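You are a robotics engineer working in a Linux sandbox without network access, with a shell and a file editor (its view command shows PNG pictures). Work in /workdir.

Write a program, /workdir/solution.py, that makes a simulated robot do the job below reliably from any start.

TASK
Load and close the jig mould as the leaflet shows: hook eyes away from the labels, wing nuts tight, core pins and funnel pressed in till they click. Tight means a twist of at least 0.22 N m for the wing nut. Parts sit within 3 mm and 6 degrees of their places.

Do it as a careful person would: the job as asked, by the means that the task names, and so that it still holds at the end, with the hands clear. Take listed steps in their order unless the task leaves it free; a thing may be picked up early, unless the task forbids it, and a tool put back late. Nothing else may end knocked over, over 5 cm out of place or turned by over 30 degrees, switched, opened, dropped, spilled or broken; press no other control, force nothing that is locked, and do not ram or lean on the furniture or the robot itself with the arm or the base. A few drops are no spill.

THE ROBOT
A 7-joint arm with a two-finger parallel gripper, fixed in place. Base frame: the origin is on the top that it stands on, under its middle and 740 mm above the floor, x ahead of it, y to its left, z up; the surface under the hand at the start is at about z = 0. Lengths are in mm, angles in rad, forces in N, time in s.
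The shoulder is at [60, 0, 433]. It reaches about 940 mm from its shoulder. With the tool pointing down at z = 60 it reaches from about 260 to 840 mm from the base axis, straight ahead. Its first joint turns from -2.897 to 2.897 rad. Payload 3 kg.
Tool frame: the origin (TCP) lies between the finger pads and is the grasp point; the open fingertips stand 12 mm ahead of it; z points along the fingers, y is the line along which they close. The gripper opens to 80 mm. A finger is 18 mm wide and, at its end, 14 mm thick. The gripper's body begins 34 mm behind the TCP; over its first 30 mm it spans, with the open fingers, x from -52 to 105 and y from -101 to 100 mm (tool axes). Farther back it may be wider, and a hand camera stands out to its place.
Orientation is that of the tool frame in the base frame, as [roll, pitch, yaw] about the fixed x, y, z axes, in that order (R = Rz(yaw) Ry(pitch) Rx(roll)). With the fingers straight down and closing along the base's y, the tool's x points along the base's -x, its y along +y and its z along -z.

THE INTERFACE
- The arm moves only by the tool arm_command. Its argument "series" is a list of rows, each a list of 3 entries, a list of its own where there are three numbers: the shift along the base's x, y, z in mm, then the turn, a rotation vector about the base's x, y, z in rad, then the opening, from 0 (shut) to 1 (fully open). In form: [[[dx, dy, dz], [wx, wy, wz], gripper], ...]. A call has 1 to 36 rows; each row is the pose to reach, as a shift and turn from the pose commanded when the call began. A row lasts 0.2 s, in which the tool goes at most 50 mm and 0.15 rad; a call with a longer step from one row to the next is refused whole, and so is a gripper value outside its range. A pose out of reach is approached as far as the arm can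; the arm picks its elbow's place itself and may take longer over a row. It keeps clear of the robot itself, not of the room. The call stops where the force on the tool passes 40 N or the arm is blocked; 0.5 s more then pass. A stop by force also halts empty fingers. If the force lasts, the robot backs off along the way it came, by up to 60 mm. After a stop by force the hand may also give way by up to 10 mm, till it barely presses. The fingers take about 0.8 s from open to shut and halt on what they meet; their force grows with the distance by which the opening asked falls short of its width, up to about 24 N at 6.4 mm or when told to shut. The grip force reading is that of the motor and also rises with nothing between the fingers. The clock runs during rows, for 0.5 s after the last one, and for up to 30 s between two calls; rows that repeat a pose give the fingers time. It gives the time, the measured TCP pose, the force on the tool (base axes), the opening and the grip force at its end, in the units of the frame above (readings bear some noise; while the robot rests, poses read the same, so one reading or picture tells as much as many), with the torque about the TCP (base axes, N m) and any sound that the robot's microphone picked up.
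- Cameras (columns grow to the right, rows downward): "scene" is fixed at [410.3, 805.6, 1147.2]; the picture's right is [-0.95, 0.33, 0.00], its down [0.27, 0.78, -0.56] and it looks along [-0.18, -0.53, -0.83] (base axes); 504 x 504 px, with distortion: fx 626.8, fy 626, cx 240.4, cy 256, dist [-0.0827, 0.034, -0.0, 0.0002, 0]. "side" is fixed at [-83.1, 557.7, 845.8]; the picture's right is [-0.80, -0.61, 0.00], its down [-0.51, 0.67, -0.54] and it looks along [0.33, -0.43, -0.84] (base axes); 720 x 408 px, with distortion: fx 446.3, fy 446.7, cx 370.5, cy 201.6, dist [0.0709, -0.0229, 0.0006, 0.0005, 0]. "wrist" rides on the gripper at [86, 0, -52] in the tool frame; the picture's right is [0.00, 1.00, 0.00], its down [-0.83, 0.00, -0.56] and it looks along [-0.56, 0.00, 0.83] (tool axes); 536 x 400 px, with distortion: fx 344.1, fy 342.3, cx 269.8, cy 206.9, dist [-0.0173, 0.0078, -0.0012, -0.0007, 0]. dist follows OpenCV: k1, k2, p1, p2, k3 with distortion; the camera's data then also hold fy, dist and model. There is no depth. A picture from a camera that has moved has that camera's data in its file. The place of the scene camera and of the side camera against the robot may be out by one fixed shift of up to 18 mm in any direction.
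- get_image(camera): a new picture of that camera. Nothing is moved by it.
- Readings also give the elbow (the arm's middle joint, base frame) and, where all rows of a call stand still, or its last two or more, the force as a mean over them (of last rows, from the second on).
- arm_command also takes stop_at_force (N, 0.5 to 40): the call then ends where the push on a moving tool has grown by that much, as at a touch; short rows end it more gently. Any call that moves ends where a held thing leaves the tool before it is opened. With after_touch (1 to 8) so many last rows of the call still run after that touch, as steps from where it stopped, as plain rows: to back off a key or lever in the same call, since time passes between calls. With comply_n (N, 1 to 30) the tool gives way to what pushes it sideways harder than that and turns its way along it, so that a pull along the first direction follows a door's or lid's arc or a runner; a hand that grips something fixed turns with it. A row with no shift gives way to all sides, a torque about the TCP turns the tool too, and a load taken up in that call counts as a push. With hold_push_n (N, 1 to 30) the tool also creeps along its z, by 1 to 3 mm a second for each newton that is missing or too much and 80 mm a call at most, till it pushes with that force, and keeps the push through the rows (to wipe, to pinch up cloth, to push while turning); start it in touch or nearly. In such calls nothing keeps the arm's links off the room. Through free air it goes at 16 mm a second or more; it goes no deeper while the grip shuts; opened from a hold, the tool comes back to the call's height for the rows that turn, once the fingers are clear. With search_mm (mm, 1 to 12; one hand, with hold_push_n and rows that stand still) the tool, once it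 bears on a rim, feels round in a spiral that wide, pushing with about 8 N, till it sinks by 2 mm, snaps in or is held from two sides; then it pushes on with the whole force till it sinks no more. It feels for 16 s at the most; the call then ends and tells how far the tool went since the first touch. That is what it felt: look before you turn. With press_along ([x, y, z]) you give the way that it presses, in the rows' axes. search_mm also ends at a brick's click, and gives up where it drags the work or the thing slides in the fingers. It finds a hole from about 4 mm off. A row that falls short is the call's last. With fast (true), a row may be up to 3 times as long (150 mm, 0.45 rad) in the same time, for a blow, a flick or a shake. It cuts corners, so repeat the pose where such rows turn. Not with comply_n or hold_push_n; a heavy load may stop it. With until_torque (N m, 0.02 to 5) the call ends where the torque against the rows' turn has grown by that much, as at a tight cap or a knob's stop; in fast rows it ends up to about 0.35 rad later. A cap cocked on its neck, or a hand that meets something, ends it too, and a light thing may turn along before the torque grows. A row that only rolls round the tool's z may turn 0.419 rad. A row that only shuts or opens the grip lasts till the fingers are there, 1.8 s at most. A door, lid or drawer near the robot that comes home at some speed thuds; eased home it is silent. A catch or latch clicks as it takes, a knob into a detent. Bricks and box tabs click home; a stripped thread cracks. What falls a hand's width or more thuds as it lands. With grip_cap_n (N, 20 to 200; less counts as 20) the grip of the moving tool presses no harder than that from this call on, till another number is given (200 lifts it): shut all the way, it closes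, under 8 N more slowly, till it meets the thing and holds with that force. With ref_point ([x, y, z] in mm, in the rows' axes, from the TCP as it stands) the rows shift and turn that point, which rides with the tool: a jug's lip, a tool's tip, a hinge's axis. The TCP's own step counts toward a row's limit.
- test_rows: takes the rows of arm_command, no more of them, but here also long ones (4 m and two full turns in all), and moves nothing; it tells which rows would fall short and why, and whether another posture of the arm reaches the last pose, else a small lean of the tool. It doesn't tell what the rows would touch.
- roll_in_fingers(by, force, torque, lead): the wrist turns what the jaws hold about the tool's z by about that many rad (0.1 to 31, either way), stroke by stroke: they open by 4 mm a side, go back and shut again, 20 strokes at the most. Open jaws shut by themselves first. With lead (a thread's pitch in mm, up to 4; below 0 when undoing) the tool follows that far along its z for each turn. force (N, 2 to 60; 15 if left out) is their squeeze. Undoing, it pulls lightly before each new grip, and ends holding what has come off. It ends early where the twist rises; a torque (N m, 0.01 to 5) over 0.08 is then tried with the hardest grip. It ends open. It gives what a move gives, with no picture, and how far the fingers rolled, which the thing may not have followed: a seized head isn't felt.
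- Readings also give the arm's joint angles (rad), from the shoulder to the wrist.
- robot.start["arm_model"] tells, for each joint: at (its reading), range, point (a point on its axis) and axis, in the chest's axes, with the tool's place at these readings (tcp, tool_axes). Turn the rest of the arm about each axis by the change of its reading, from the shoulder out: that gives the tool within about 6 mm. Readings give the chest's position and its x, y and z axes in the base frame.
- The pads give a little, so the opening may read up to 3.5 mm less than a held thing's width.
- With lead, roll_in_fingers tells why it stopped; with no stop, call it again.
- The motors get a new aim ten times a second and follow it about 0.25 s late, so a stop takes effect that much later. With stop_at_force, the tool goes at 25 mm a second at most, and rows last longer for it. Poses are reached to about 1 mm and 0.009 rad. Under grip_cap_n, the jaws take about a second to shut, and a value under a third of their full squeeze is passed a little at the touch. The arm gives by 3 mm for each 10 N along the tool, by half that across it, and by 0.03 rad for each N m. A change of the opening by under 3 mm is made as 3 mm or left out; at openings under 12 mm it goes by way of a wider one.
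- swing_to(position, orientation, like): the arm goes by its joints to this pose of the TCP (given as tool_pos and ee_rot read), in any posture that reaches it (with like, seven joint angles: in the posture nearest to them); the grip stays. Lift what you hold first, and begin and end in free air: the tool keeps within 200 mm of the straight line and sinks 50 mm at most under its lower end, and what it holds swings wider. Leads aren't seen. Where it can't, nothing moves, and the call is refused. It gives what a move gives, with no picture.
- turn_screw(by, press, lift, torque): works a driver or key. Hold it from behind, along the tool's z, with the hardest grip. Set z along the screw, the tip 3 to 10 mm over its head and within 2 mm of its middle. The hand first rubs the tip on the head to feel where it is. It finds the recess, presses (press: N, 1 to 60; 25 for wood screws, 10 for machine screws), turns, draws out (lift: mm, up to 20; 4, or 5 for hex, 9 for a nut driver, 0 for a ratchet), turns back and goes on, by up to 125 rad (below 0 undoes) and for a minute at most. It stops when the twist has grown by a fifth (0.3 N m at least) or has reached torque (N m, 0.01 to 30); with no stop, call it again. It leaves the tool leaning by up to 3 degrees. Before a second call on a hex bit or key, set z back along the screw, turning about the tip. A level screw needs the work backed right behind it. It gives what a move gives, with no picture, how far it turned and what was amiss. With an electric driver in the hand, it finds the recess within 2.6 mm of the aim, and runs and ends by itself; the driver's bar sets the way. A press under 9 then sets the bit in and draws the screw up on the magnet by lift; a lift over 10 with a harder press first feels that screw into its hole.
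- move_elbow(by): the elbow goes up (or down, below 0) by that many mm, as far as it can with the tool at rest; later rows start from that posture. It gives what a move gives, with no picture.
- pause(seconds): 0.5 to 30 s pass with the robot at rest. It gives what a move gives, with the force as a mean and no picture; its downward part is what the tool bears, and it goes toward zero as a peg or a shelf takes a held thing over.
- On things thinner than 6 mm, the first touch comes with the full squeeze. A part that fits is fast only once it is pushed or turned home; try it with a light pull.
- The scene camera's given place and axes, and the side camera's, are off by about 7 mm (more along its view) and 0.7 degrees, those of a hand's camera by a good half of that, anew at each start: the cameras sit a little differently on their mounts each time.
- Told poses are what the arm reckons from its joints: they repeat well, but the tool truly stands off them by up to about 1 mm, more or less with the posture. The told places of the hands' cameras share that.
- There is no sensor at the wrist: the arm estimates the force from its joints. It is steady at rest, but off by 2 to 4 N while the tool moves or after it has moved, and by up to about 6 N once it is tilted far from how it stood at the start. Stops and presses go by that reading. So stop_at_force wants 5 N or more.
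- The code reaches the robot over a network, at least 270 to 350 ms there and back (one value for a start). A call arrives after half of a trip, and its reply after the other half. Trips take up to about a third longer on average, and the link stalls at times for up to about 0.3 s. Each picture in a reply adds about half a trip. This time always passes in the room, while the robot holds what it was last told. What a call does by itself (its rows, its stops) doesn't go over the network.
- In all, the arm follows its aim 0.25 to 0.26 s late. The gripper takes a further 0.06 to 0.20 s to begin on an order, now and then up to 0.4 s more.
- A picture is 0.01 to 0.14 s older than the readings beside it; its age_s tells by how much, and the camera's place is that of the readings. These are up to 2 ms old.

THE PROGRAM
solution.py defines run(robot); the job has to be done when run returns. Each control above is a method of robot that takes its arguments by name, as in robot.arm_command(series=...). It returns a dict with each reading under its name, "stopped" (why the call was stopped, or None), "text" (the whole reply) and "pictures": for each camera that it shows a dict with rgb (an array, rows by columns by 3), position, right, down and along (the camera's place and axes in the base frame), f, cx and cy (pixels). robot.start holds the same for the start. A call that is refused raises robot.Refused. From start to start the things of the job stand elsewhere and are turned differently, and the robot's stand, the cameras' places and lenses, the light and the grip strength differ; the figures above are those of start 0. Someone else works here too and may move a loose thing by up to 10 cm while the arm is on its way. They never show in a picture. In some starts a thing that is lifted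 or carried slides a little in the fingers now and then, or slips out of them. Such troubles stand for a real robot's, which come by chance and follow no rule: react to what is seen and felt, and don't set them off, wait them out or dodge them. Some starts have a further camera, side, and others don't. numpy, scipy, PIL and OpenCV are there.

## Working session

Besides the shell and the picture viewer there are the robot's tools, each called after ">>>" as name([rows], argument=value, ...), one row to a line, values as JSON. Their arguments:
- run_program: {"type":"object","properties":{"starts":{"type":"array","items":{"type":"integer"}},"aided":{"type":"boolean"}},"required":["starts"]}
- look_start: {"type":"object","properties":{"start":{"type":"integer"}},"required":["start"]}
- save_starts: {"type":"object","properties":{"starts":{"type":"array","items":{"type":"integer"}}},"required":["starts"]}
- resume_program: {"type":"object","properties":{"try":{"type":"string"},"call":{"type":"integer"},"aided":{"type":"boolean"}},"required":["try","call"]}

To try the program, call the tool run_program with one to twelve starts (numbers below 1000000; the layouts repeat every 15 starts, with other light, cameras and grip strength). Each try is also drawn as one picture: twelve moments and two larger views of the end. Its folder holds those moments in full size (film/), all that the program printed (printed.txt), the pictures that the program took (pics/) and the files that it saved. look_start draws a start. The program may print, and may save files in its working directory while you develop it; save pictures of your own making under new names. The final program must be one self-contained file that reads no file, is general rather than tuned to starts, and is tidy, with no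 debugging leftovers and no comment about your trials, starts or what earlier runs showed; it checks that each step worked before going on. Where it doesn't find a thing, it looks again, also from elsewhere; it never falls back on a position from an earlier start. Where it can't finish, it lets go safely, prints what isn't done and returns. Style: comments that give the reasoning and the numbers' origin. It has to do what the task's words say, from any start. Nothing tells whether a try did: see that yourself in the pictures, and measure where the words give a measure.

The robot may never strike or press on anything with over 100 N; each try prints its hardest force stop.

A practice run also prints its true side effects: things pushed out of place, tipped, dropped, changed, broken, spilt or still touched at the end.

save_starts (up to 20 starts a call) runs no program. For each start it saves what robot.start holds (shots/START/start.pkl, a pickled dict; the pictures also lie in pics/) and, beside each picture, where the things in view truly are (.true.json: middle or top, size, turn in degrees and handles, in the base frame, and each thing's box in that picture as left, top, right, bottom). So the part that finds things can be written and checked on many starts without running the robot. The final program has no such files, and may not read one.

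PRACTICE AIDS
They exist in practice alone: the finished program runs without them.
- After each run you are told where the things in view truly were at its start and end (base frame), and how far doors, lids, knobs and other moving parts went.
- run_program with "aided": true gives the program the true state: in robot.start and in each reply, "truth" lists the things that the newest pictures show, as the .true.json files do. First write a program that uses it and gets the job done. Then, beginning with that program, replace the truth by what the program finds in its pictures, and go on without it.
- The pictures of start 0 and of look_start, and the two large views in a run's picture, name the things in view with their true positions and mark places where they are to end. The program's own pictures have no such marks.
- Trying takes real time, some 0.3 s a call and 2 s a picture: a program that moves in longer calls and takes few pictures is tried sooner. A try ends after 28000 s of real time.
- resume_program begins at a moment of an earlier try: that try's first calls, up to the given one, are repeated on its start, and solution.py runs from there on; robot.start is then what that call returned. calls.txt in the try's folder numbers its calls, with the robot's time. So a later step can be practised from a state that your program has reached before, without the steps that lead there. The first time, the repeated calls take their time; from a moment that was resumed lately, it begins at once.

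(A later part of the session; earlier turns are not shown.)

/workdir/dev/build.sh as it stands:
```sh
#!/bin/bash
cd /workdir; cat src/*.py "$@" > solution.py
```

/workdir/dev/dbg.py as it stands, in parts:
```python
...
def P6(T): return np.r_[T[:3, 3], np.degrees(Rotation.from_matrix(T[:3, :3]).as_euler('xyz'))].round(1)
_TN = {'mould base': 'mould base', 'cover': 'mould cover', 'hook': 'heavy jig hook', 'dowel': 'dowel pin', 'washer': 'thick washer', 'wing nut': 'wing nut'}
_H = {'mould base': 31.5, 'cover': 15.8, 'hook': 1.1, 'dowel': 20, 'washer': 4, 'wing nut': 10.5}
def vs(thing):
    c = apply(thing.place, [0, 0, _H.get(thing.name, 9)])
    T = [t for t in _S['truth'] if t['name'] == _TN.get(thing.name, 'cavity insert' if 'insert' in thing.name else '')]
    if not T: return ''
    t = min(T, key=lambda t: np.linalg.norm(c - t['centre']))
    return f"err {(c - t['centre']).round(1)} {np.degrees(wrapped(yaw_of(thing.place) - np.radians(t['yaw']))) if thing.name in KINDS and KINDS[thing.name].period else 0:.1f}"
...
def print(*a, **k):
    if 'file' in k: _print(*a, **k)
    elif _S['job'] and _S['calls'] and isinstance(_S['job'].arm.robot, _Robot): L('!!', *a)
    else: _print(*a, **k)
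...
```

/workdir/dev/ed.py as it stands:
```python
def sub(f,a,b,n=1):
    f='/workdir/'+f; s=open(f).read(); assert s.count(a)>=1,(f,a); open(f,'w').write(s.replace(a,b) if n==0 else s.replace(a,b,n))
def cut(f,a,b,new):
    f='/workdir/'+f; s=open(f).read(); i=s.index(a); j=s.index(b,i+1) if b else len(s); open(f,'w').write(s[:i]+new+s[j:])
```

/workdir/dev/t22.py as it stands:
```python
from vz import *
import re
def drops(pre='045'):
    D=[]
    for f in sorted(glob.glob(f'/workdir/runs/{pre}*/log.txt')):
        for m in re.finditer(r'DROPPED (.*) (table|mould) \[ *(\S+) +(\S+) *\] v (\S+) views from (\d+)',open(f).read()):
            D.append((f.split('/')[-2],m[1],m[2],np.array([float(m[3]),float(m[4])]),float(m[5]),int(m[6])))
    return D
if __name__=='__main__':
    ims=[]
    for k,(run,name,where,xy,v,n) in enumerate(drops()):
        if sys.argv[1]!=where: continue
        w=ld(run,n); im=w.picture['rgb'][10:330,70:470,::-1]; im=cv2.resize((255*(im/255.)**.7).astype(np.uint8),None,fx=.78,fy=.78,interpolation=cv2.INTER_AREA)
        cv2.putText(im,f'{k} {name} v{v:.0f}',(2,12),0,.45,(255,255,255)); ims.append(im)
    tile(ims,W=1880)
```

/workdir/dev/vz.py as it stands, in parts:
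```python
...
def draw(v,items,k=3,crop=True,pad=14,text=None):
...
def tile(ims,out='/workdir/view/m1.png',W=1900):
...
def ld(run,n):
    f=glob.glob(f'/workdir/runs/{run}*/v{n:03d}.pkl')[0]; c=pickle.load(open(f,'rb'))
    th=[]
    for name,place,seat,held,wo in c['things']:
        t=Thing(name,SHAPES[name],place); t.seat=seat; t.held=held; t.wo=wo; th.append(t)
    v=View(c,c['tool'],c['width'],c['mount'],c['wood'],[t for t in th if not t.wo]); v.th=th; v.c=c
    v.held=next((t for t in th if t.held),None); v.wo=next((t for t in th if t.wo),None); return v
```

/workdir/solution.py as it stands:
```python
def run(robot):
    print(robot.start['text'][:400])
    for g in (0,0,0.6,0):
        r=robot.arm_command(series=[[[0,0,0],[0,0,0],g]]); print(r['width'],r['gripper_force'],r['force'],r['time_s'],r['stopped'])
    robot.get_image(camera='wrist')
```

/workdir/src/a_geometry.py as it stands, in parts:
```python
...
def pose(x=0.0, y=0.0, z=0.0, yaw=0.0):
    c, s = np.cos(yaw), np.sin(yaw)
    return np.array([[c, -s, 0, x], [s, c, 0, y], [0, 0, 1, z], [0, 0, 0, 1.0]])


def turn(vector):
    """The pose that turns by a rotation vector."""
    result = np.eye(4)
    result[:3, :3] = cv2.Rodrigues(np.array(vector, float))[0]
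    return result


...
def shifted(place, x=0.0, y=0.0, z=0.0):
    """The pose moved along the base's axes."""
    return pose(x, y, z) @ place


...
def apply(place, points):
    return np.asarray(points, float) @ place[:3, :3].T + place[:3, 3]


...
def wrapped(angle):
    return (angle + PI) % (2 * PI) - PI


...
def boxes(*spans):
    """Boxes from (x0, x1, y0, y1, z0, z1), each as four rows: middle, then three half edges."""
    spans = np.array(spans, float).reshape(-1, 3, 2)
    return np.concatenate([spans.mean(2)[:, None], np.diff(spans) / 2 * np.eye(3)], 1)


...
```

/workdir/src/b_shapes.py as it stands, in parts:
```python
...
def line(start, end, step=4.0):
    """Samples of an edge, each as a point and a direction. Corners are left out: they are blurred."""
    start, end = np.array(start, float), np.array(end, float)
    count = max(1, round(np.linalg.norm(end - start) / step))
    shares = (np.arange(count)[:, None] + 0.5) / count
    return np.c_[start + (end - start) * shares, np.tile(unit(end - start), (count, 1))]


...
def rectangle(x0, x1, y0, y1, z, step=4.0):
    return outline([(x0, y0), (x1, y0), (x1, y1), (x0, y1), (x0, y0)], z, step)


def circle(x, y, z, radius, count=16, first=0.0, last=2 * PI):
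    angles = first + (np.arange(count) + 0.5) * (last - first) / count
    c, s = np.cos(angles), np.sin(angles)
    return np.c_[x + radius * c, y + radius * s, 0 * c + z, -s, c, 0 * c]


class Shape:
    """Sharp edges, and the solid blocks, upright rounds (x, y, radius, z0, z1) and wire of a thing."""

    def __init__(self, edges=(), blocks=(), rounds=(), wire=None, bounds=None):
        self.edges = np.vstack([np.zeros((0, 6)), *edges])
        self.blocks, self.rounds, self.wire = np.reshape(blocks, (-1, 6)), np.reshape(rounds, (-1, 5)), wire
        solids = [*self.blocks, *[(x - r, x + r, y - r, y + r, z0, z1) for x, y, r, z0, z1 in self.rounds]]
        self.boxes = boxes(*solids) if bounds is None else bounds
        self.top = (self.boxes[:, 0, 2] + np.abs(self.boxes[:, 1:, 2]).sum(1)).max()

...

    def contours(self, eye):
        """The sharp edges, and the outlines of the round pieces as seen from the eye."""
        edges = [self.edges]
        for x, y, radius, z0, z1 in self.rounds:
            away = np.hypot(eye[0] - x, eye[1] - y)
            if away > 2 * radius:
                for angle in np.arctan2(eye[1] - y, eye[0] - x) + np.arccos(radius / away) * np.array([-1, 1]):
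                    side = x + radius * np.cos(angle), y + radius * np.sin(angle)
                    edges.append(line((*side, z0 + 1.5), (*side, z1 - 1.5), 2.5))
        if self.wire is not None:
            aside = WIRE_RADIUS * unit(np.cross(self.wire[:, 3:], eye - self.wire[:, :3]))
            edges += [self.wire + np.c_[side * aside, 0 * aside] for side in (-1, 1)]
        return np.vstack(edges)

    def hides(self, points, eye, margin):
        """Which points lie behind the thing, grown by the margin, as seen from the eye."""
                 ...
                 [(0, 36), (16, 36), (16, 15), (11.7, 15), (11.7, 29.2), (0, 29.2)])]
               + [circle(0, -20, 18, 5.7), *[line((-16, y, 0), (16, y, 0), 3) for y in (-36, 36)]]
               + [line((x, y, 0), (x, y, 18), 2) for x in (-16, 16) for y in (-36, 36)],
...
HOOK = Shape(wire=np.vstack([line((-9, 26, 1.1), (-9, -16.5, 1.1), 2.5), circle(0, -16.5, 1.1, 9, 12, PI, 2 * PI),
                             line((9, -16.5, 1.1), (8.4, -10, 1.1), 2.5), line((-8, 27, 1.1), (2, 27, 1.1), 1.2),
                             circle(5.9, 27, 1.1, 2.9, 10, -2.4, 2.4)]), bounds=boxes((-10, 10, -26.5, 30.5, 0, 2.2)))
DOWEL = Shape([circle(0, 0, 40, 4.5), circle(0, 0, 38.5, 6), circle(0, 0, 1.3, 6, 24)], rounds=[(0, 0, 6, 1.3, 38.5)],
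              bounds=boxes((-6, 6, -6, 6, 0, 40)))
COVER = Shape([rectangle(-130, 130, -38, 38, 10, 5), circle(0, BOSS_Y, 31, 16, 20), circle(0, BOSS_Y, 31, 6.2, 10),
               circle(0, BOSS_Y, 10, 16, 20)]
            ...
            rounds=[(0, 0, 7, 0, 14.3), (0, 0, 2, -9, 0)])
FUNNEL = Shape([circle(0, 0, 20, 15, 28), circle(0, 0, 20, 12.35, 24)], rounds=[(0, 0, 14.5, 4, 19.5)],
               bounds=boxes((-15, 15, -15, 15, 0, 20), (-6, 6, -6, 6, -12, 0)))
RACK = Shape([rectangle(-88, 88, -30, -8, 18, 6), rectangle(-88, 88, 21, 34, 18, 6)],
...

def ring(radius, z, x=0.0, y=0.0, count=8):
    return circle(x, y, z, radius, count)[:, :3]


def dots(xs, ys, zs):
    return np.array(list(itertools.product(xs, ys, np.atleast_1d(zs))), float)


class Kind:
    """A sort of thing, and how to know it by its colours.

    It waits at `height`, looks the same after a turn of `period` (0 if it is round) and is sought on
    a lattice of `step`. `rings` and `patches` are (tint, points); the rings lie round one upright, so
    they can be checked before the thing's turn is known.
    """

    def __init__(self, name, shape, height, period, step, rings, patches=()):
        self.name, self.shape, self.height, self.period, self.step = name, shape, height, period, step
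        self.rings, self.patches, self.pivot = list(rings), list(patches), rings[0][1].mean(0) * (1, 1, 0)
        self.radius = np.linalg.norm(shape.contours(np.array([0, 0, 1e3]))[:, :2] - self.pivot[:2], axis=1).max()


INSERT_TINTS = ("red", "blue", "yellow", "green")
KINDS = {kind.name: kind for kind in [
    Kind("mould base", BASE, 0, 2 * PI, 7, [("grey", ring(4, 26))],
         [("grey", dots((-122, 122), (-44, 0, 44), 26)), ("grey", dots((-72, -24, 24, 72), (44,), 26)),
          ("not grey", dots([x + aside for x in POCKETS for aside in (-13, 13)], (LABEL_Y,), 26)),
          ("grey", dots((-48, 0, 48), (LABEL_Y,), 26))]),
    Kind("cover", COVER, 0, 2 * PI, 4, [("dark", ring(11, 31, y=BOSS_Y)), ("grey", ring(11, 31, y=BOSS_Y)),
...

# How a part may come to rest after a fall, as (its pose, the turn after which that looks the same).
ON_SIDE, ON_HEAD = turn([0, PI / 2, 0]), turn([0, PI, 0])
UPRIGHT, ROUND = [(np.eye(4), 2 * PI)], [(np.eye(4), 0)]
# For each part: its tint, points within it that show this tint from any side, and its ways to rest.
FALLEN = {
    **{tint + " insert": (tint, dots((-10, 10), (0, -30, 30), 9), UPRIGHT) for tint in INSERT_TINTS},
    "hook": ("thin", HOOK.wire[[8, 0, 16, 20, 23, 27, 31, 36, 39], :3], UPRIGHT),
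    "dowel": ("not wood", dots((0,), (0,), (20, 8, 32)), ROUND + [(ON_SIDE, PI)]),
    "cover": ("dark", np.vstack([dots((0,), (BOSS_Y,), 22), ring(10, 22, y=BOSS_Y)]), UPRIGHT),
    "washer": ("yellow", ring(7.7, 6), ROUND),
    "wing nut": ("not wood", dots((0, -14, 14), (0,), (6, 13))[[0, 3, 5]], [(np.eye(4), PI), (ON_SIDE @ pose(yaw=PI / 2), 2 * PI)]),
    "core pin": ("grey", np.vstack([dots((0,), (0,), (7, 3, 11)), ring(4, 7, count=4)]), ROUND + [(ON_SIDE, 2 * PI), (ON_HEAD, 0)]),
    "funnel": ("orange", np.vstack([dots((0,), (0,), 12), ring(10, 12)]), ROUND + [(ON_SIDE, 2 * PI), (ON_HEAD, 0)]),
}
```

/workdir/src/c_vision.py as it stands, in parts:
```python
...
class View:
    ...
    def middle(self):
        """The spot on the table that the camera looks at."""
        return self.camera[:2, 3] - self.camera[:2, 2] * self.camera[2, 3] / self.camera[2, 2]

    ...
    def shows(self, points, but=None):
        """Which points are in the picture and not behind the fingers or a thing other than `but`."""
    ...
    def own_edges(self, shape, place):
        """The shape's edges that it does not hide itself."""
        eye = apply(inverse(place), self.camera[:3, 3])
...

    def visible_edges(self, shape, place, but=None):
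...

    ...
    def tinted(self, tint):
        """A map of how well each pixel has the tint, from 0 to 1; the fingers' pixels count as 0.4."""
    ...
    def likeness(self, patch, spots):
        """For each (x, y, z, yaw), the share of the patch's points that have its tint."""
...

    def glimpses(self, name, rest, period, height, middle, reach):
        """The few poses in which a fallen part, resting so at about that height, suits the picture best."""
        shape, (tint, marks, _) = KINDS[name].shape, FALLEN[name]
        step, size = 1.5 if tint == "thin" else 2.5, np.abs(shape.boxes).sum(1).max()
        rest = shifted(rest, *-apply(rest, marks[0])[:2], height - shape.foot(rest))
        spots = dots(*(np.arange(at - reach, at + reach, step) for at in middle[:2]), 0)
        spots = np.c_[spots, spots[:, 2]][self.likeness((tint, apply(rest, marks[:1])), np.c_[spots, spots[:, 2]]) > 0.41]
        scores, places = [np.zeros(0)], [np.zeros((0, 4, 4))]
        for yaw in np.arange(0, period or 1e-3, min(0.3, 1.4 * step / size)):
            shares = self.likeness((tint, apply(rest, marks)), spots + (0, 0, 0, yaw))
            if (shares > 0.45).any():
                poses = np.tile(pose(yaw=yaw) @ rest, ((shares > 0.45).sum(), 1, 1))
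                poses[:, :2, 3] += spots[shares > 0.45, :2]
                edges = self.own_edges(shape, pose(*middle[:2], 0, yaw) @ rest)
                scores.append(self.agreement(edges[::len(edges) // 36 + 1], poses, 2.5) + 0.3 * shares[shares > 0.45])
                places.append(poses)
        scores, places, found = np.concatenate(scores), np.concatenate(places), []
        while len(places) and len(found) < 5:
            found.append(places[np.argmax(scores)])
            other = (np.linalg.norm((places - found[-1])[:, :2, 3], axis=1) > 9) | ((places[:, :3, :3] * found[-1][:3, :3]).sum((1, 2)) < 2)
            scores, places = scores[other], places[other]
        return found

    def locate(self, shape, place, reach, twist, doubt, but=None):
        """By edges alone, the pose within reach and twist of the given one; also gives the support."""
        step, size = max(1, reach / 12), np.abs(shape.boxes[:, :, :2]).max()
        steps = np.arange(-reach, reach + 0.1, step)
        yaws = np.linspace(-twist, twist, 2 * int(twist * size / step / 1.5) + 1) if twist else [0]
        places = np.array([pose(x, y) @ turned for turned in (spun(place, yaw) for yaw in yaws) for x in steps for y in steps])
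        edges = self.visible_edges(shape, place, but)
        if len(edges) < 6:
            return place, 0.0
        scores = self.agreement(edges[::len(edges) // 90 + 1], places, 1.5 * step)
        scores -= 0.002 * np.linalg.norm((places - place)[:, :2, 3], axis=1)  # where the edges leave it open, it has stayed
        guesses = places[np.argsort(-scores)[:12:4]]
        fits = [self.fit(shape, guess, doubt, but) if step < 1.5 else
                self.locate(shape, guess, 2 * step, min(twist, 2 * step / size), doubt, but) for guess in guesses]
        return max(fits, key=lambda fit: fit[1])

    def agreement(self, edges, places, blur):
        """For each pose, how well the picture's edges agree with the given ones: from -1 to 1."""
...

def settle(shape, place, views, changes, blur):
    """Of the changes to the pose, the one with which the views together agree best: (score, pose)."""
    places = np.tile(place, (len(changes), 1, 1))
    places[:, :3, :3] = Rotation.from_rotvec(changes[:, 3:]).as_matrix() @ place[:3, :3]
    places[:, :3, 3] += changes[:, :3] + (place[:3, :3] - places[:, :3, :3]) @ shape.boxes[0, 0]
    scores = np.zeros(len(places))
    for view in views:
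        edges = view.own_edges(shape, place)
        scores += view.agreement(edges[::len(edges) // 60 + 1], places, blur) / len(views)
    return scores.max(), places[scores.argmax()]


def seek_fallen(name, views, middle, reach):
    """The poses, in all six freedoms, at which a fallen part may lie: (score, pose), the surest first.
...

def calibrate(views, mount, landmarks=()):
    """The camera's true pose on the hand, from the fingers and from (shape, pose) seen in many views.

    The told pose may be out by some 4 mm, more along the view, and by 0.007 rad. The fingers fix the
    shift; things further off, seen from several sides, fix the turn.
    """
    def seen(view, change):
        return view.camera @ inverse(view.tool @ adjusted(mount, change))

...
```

View /workdir/view/m1.png

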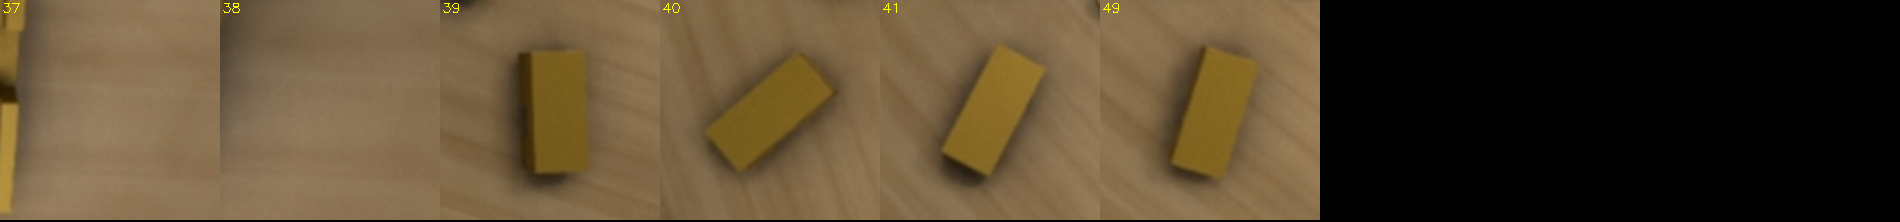

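```bash
cd /workdir; dev/build.sh dev/dbg.py; cd dev; cat > t28.py <<'E'
from vz import *
ims=[]
for run,n in (('046_start96',134),('046_start96',135),('046_start96',136),('046_start103',127)):
    v=ld(run,n)
    if not v.wo: continue
    p,s=v.locate(FUNNEL,v.wo.place,12,0,[3,3,0,0,0,0]); print(n,P6(v.wo.place),P6(p),s,P6(v.tool))
    ims.append(draw(v,[(FUNNEL,p)],k=3,pad=15))
tile(ims)
E
python t28.py; sed -n 848,854p ../runs/046_start96/calls.txt; grep -h -A3 "picked funnel" ../runs/04[045]*/log.txt | grep picked | cut -c1-80
```

```text
134 [ 396.71 -670.84   18.      0.      0.      0.  ] [ 396.52 -670.49   18.     -0.     -0.      0.  ] 0.7697900533676147 [ 397.05 -670.67  114.79  179.81   -0.14  134.88]
135 [ 396.52 -670.49   18.     -0.     -0.      0.  ] [ 396.76 -670.66   18.     -0.     -0.     -0.  ] 0.7639747262001038 [ 396.45 -670.31   75.16 -179.71   -0.03  135.38]
127 [ 149.61 -426.87   18.     -0.     -0.     -0.  ] [ 149.38 -426.98   18.     -0.     -0.      0.  ] 0.7482964992523193 [ 150.05 -426.82   74.59  179.92    0.19  112.59]
848 1474.4 s get_image
849 1475.8 s arm_command
850 1478.8 s arm_command
851 1480.3 s arm_command
852 1481.7 s arm_command
853 1483.2 s arm_command
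854 1484.7 s arm_command
[1246]  picked funnel [  0.   0.  17. 180.   0. 135.] w 29.4 q [-0.81  0.68  0.0
[1775]  picked funnel [  0.    0.   17.  180.    0.  112.5] w 29.4 q [-1.2   0.6
[1837]  picked funnel [  0.    0.   17.  180.    0.  112.5] w 29.2 q [-1.25  0.7
[236]  picked funnel [  0.    0.   17.  180.    0.  112.5] w 29.1 q [-1.49  0.74
[240]  picked funnel [  0.    0.   17.  180.    0.  157.5] w 27.6 q [-0.86  0.69
```

View /workdir/view/m1.png

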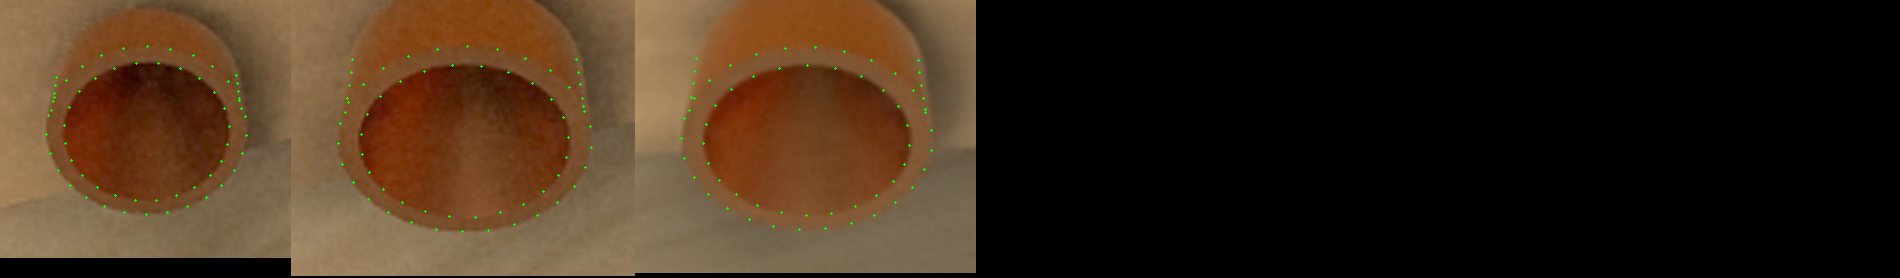

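```bash
cd /workdir/dev; cat > t29.py <<'E'
from t22 import *
D=drops(sys.argv[1]); ims=[]
for k in map(int,sys.argv[2:]):
    run,name,where,xy,v,n=D[k]; w=ld(run,n); im=w.picture['rgb'][10:330,90:450,::-1]; im=cv2.resize((255*(im/255.)**.7).astype(np.uint8),None,fx=.87,fy=.87,interpolation=cv2.INTER_AREA)
    cv2.putText(im,f'{k} {name}',(2,12),0,.45,(255,255,255)); ims.append(im)
tile(ims,W=1880)
E
python t29.py 045 2 16 5 18 19 24 34 6 21 22 37 38
```

```text
(no output)
```

View /workdir/view/m1.png

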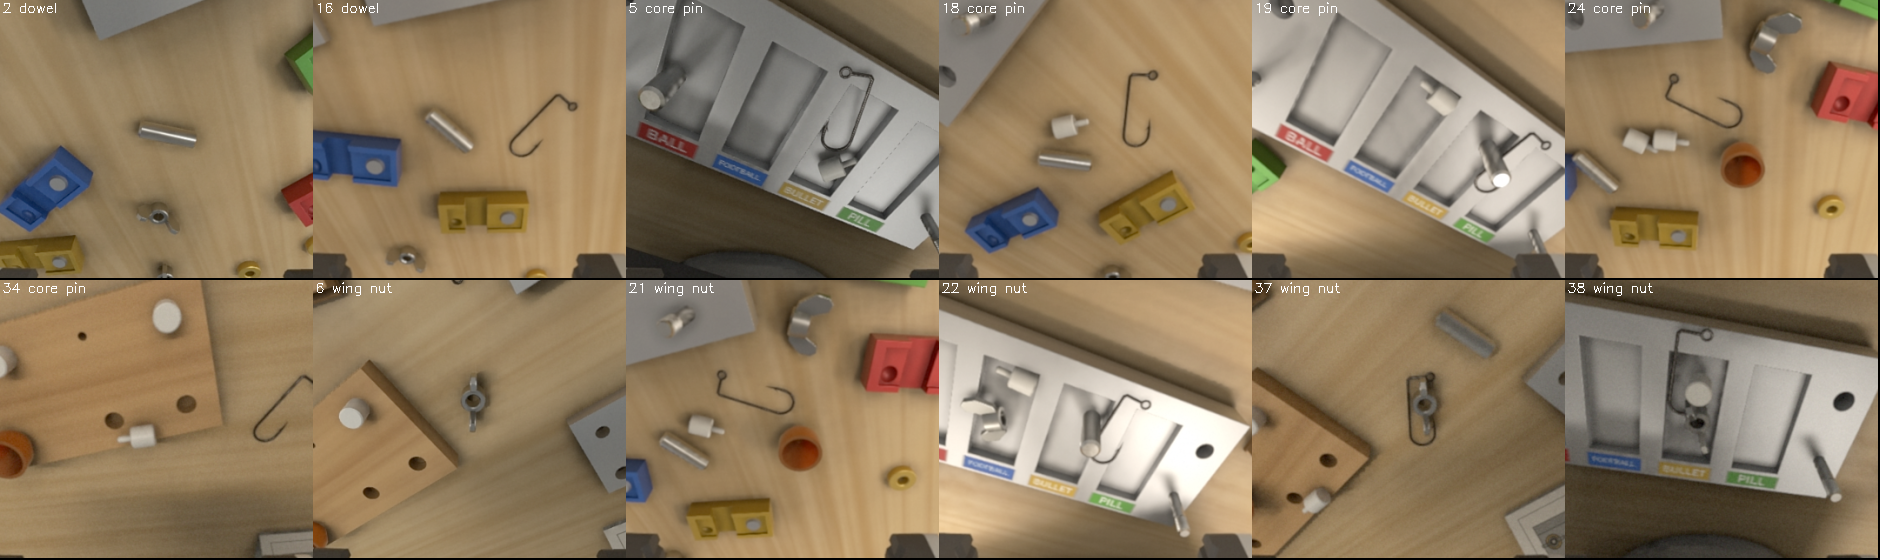

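```bash
cd /workdir/dev; cat > t30.py <<'E'
from t22 import *
D=drops('045'); TN={'dowel':'dowel pin','wing nut':'wing nut','core pin':'core pin'}; ims=[]
for k in map(int,sys.argv[1:]):
    run,name,where,xy,v,n=D[k]; V=[ld(run,n+j) for j in range(3)]; sh=KINDS[name].shape
    T=[t for w in V for t in w.c['truth'] if t['name']==TN[name]]; 
    if not T: print(k,'no truth'); continue
    t=min(T,key=lambda t:np.hypot(*(t['centre'][:2]-xy))); c=np.array(t['centre'])
    tint,marks,rests=FALLEN[name]
    print(k,name,c,t['yaw'],t.get('size'),'tint at centre',[round(float(w.likeness((tint,c[None]+dots((-2,2),(-2,2),0)),np.zeros((1,4)))[0]),2) for w in V])
    F=seek_fallen(name,V,c,9); G=seek_fallen(name,V,xy,80)
    for X in (F,G): print('   ',[(round(float(s),2),P6(p).round().astype(int).tolist()) for s,p in X[:2]])
    if F: ims+=[draw(w,[(sh,F[0][1])],k=3,pad=10,text=str(k)) for w in V]
tile(ims)
E
OMP_NUM_THREADS=1 python t30.py 6 16 2 21
```

```text
6 wing nut [ 340. -116.   11.] 147.0 [38.0, 16.0, 21.0] tint at centre [0.12, 0.11, 0.2]
    [(0.34, [341, -117, -1, -1, 0, 148]), (0.23, [348, -114, 3, 51, -13, -61])]
    [(0.2, [405, -54, 0, 17, 4, 94]), (0.18, [304, -178, 21, 1, -5, 55])]
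16 dowel [457.  68.   6.] -10.0 [12.0, 12.0, 40.0] tint at centre [0.85, 0.91, 0.89]
    [(0.37, [455, 46, 8, -113, 84, -37]), (0.35, [455, 44, 10, -154, 79, -79])]
    [(0.32, [525, 100, 3, -60, 64, 61]), (0.28, [493, 107, 39, 14, 77, 144])]
2 dowel [284. 268.   6.] 58.0 [12.0, 12.0, 40.0] tint at centre [0.79, 0.86, 0.91]
    [(0.42, [267, 275, 13, -123, 67, -148]), (0.38, [301, 254, 9, -129, 81, 18])]
    [(0.38, [301, 254, 9, 115, 79, -98]), (0.37, [301, 254, 8, -138, 84, 10])]
21 wing nut [330.  98.   8.] 17.0 [38.0, 16.0, 21.0] tint at centre [0.47, 0.43, 0.4]
    [(0.48, [335, 88, 7, 92, -18, -162]), (0.45, [334, 88, 7, 89, -17, -162])]
    [(0.27, [396, 139, 6, 21, -7, 86]), (0.26, [396, 137, 3, 27, 0, 90])]
```

View /workdir/view/m1.png

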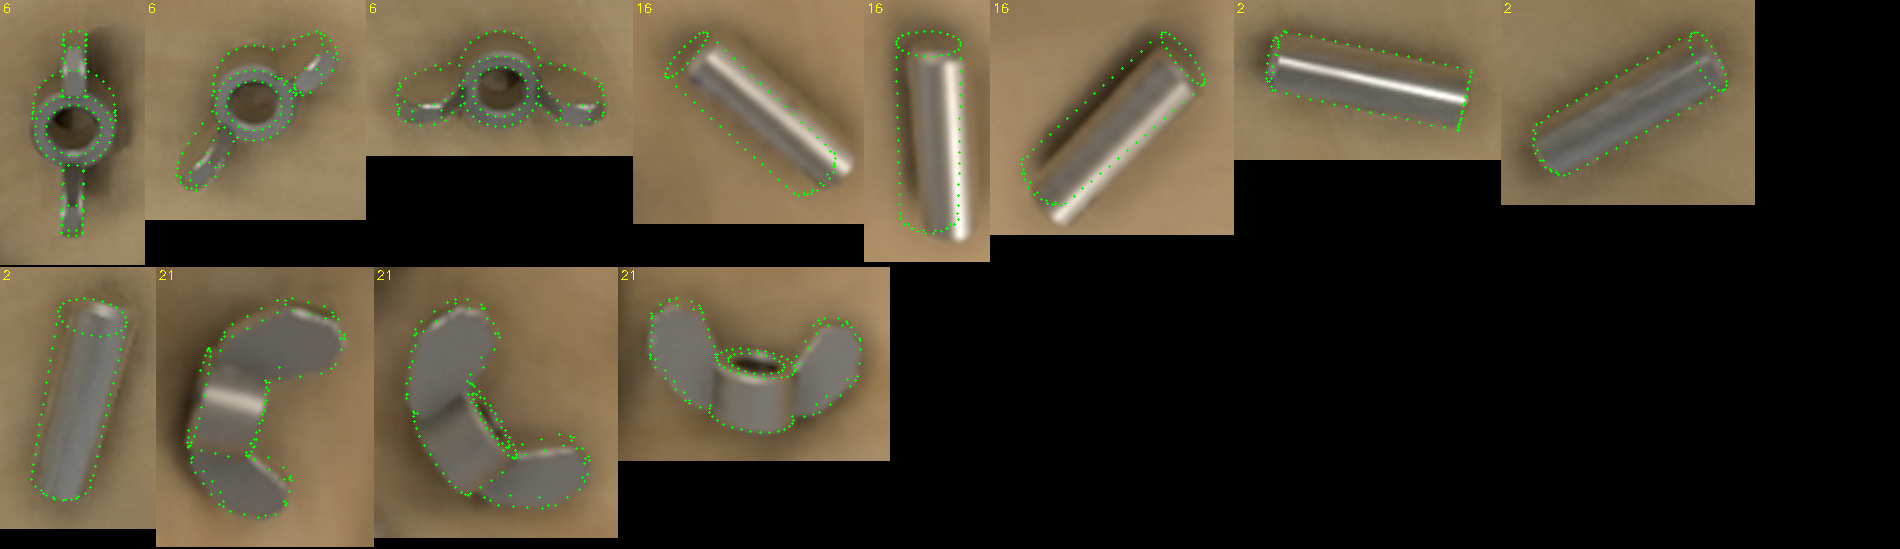

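```bash
cd /workdir/dev; cat > e1.py <<'E'
from ed import *
# ---- shapes
cut('src/b_shapes.py','        self.top = (self.boxes','    def contours','''        corners = (self.boxes[:, None, 0] + dots((-1, 1), (-1, 1), (-1, 1)) @ self.boxes[:, 1:]).reshape(-1, 3)
        self.top, self.middle = corners[:, 2].max(), (corners.min(0) + corners.max(0)) / 2
        self.size = np.ptp(corners, axis=0).max() / 2
        rims = [circle(x, y, z, radius)[:, :3] for x, y, radius, *ends in self.rounds for z in ends]
        self.hull = np.vstack([self.edges[:, :3], *rims]) if len(self.rounds) else corners

    def foot(self, place):
        """The height of the lowest point when the thing has that pose."""
        return apply(place, self.hull)[:, 2].min()

''')
cut('src/b_shapes.py','def ring(radius','class Kind','')
sub('src/b_shapes.py','class Shape:','''def ring(radius, z, x=0.0, y=0.0, count=8):
    return circle(x, y, z, radius, count)[:, :3]


def dots(xs, ys, zs):
    return np.array(list(itertools.product(xs, ys, np.atleast_1d(zs))), float)


class Shape:''')
sub('src/b_shapes.py',"""+ [circle(0, -20, 18, 5.7), *[line((-16, y, 0), (16, y, 0), 3) for y in (-36, 36)]]""","""+ [circle(0, -20, 18, 5.7), rectangle(-16, 16, -36, 36, 0, 3.5)]""")
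sub('src/b_shapes.py',"""COVER = Shape([rectangle(-130, 130, -38, 38, 10, 5), circle""","""COVER = Shape([rectangle(-130, 130, -38, 38, 10, 5), circle""")
sub('src/b_shapes.py',"rounds=[(0, 0, 14.5, 4, 19.5)],\n               bounds=boxes((-15, 15, -15, 15, 0, 20), (-6, 6, -6, 6, -12, 0)))",
"\n               rounds=[(0, 0, 15, 0, 19.5), (0, 0, 6, -9.5, 0)])")
sub('src/b_shapes.py',"circle(0, 0, 20, 12.35, 24)], \n","circle(0, 0, 20, 12.35, 24), circle(0, 0, 0.3, 15, 28)],\n")
cut('src/b_shapes.py','# How a part may come to rest',None,'''# How a part may come to rest after a fall, as (its pose, the turn after which that looks the same).
ON_SIDE, ON_END, ON_HEAD = turn([0, PI / 2, 0]), turn([PI / 2, 0, 0]), turn([0, PI, 0])
UPRIGHT, ROUND = (np.eye(4), 2 * PI), (np.eye(4), 0)
# For each part: the tint that sets it off from the table, and its ways to rest.
FALLEN = {
    **{tint + " insert": (tint, [UPRIGHT, (ON_HEAD, PI), *[(rest, 2 * PI) for rest in (ON_SIDE, ON_SIDE.T, ON_END, ON_END.T)]])
       for tint in INSERT_TINTS},
    "hook": ("thin", [UPRIGHT, (ON_HEAD, 2 * PI)]),
    "dowel": ("not wood", [ROUND, (ON_SIDE, PI)]),
    "cover": ("grey", [UPRIGHT]),
    "washer": ("yellow", [ROUND, (ON_SIDE, PI)]),
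    "wing nut": ("not wood", [(np.eye(4), PI), (ON_END, 2 * PI)]),
    "core pin": ("not wood", [ROUND, (ON_SIDE, 2 * PI), (ON_HEAD, 0)]),
    "funnel": ("orange", [ROUND, (ON_SIDE, 2 * PI), (ON_HEAD, 0)]),
}


''')
# ---- vision
cut('src/c_vision.py','    def glimpses','    def locate','''    def silhouette(self, shape, place):
        """Points in the thing's frame that are seen inside its outline, and others just outside of it."""
        if shape.wire is not None:
            return shape.wire[::2, :3], shape.wire[::4, :3] * (1.4, 1.15, 1)
        eye, steps = apply(inverse(place), self.camera[:3, 3]), np.linspace(-1.3, 1.3, 21) * shape.size
        points = shape.middle + dots(steps, steps, 0)[:, :2] @ np.linalg.svd([eye - shape.middle])[2][1:]
        inner, near, far = (shape.hides(2 * points - eye, eye, margin) for margin in (-0.5, 0.7, max(4, shape.size / 6)))
        return points[inner], points[far & ~near]

    def suits(self, name, place, places, blur, count):
        """For poses near the given one: how well a part's edges and tint suit the picture, at up to `count` points each."""
        shape, tint = KINDS[name].shape, FALLEN[name][0]
        edges, inner, outer = (part[::len(part) // count + 1] for part in (self.own_edges(shape, place), *self.silhouette(shape, place)))

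        def share(points, places):
            pixels = self.pixels(points @ places[:, :3, :3].transpose(0, 2, 1) + places[:, None, :3, 3])
            pixels = np.clip(pixels.round().astype(int), 0, self.size - 1)
            return self.tinted(tint)[pixels[..., 1], pixels[..., 0]].mean(1)

        scores = share(inner, places)
        some = scores > 0.3
        if some.any():
            scores[some] = self.agreement(edges, places[some], blur) + 0.5 * (scores[some] - share(outer, places[some]))
        return scores * some

    def glimpses(self, name, rest, period, height, middle, reach):
        """The few poses in which a fallen part, resting so at that height, suits the picture best."""
        shape = KINDS[name].shape
        step = 1.5 if shape is HOOK else max(2.5, shape.size / 25)
        rest = shifted(rest, *-apply(rest, shape.middle)[:2], height - shape.foot(rest))
        spots = dots(*(np.arange(at - reach, at + reach, step) for at in middle[:2]), apply(rest, shape.middle)[2] + 3)
        spots = spots[self.shows(spots)] * (1, 1, 0)
        likely = self.likeness((FALLEN[name][0], apply(rest, shape.middle) + ring(min(6, shape.size), 0)), np.c_[spots, spots[:, 2]])
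        spots = spots[(likely > 0.2) | (shape is HOOK)]
        yaws, found = np.arange(0, period or 1e-3, min(0.3, 1.4 * step / shape.size)), []
        scores = np.zeros((len(yaws), len(spots)))
        for k, yaw in enumerate(yaws if len(spots) else ()):
            places = np.tile(pose(yaw=yaw) @ rest, (len(spots), 1, 1))
            places[:, :3, 3] += spots
            scores[k] = self.suits(name, pose(*middle[:2], 0, yaw) @ rest, places, 2.5, 24)
        while scores.any() and len(found) < 4:
            k, best = np.unravel_index(scores.argmax(), scores.shape)
            found.append(pose(*spots[best], yaws[k]) @ rest)
            scores[np.ix_(np.abs(wrapped(yaws - yaws[k])) < 1, np.linalg.norm(spots - spots[best], axis=1) < 9)] = 0
        return found

''')
cut('src/c_vision.py','def settle','def calibrate','''def settle(name, place, views, changes, blur):
    """Of the shifts and turns about a part's middle, the one that suits the views best: (score, pose)."""
    places = np.tile(place, (len(changes), 1, 1))
    places[:, :3, :3] = Rotation.from_rotvec(changes[:, 3:]).as_matrix() @ place[:3, :3]
    places[:, :3, 3] += changes[:, :3] + (place[:3, :3] - places[:, :3, :3]) @ KINDS[name].shape.middle
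    scores = np.mean([view.suits(name, place, places, blur, 60) for view in views], 0)
    return scores.max(), places[scores.argmax()]


def refine(name, place, views, spread):
    """A random search, in narrowing rounds, for the pose that suits the views best."""
    random = np.random.default_rng(0)
    for share, blur in ((1, 2.5), (0.7, 2.5), (0.4, 1.5), (0.2, 1.5), (0.1, 1.5)):
        changes = share * np.array(spread) * random.normal(size=(100 + 60 * np.count_nonzero(spread), 6))
        changes[0] = 0
        score, place = settle(name, place, views, changes, blur)
    return score, place


def seek_fallen(name, views, middle, reach):
    """The poses at which a fallen part may lie, as (score, pose), the surest first.

    One picture gives a line of sight, the others the distance along it. A part is taken to lie level,
    and on the table, unless it suits the pictures clearly better tilted or higher up.
    """
    shape, guesses, found = KINDS[name].shape, [], []
    for view, (rest, period), height in itertools.product(views[:2], FALLEN[name][1], (0, 22, 44)):
        for place in view.glimpses(name, rest, period, height, middle, reach):
            sight = view.camera[:3, 3] - apply(place, shape.middle)
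            ups = np.arange(-14, 15, 1.5)[:, None] if height else np.zeros((1, 1))
            guesses.append(settle(name, place, views, np.c_[ups * sight / sight[2], 0 * ups * sight], 2.5))
    places = []
    for _, place in sorted(guesses, key=lambda guess: -guess[0]):
        if len(places) < 12 and not any(np.abs((place - other)[:3] * (10, 10, 10, 1)).max() < 4 for other in places):
            places.append(place)
    tilt, spin = min(0.2, 6 / shape.size), min(0.2, 2.5 / shape.size)
    for place in places:
        up = abs(shape.foot(place)) > 0.01
        level = refine(name, place, views, [1.5, 1.5, 2 * up, 0, 0, spin])
        for (score, place), doubt in ((level, 0.03 * up), (refine(name, level[1], views, [1.5, 1.5, 3, tilt, tilt, spin]), 0.09)):
            shown = np.mean([len(view.visible_edges(shape, place)) / len(view.own_edges(shape, place)) for view in views])
            if shape.foot(place) > -2.5:
                found.append((score * shown ** 0.3 - doubt, place))
    return sorted(found, key=lambda sighting: -sighting[0])


''')
E
python e1.py; cd ..; dev/build.sh dev/dbg.py; cd dev; cat > t24.py <<'E'
from t22 import *
from multiprocessing import Pool
D=drops(sys.argv[1]); TN={'dowel':'dowel pin','wing nut':'wing nut','core pin':'core pin','hook':'heavy jig hook','washer':'thick washer'}
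def one(k):
    run,name,where,xy,v,n=D[k]; V=[ld(run,n+j) for j in range(3)]; t=time.time()
    F=seek_fallen(name,V,xy,80); sh=KINDS[name].shape; c=lambda p,s=sh:apply(p,s.middle)
    F=[f for f in F if all(np.linalg.norm(c(f[1])-c(o.place,o.shape))>9 for o in V[0].th if o.shape.size<40)]
    if not F: return f'{k} {name} none',[]
    s,p=F[0]; nxt=next((a for a,b in F if np.linalg.norm(c(b)-c(p))>8 or b[:3,2]@p[:3,2]<.7 and sh is not DOWEL),0)
    T=[np.linalg.norm(t['centre']-c(p)) for w in V for t in w.c['truth'] or [] if t['name']==TN.get(name,'cavity insert' if 'insert' in name else '')]
    return f'{k} {name[-4:]} {s:.2f}/{nxt:.2f} f{sh.foot(p):.0f} t{np.degrees(np.arccos(np.clip(p[2,2],-1,1))):.0f} e{min(T,default=-1):.1f} {time.time()-t:.0f}s',[cv2.resize((lambda im:np.pad(im,((0,max(im.shape[:2])-im.shape[0]),(0,max(im.shape[:2])-im.shape[1]),(0,0))))(draw(V[1],[(sh,p)],k=3,pad=10)),(117,117),interpolation=cv2.INTER_AREA)]
K=[int(a) for a in sys.argv[2:]] or range(len(D))
R=Pool(2).map(one,K,1); print(' | '.join(r[0] for r in R))
tile([cv2.putText(im,str(k),(2,12),0,.45,(0,255,255)) for k,r in zip(K,R) for im in r[1]],W=1880)
E
time OMP_NUM_THREADS=1 python t24.py 045
```

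```text
0 hook 1.17/0.76 f0 t0 e2.7 17s | 1 hook 0.94/0.54 f26 t180 e4.1 14s | 2 owel 0.63/0.58 f0 t90 e75.1 4s | 3 owel 0.42/0.38 f17 t90 e60.3 5s | 4  pin 0.96/0.79 f0 t0 e-1.0 5s | 5  pin 0.29/0.27 f27 t97 e-1.0 6s | 6  nut 0.63/0.34 f0 t0 e1.3 8s | 7  nut 0.31/0.28 f16 t0 e65.0 9s | 8  pin 0.92/0.78 f0 t180 e-1.0 6s | 9  pin 0.68/0.67 f9 t0 e-1.0 6s | 10 hook 1.23/0.80 f0 t0 e2.7 23s | 11 sher 0.98/0.94 f25 t0 e1.6 3s | 12 sert 0.97/0.89 f27 t0 e1.7 14s | 13 sert 0.89/0.72 f26 t28 e2.0 15s | 14 hook 1.23/0.86 f0 t0 e0.9 22s | 15 hook 1.12/0.72 f26 t0 e2.5 14s | 16 owel 0.71/0.55 f0 t90 e1.6 4s | 17 owel 0.52/0.50 f21 t90 e76.1 5s | 18  pin 0.89/0.69 f0 t90 e-1.0 5s | 19  pin 0.48/0.47 f20 t90 e-1.0 6s | 20 nnel 0.93/0.84 f0 t0 e-1.0 4s | 21  nut 0.68/0.47 f0 t90 e1.5 8s | 22  nut 0.30/0.29 f18 t0 e119.9 10s | 23  pin 0.87/0.78 f0 t90 e-1.0 5s | 24  pin 0.81/0.81 f0 t90 e-1.0 5s | 25 hook 1.22/1.06 f0 t0 e2.6 23s | 26 hook 0.85/0.58 f17 t159 e2.2 14s | 27 sher 0.93/0.80 f19 t19 e1.1 3s | 28 sert 0.97/0.90 f24 t15 e1.2 13s | 29 sert 0.98/0.83 f27 t0 e1.1 14s | 30 hook 1.20/0.84 f0 t0 e3.3 23s | 31 hook 0.88/0.68 f18 t11 e1.7 15s | 32 owel 0.65/0.56 f0 t90 e1.9 4s | 33 owel 0.53/0.47 f0 t0 e1.9 5s | 34  pin 0.74/0.68 f18 t90 e-1.0 5s | 35  pin 0.34/0.28 f28 t128 e-1.0 6s | 36 nnel 0.87/0.74 f18 t0 e-1.0 4s | 37  nut 0.69/0.43 f0 t0 e1.1 7s | 38  nut 0.07/0.07 f36 t0 e42.1 7s | 39  pin 0.76/0.74 f0 t90 e-1.0 5s | 40  pin 0.74/0.73 f0 t90 e-1.0 5s | 41 hook 1.12/0.96 f0 t0 e0.9 24s | 42 sher 0.21/0.20 f23 t0 e5.2 3s | 43 sert 0.99/0.92 f25 t0 e1.0 14s | 44 sert 0.87/0.63 f25 t34 e1.5 14s
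real	3m45.441s
user	6m30.656s
sys	0m46.780s
```

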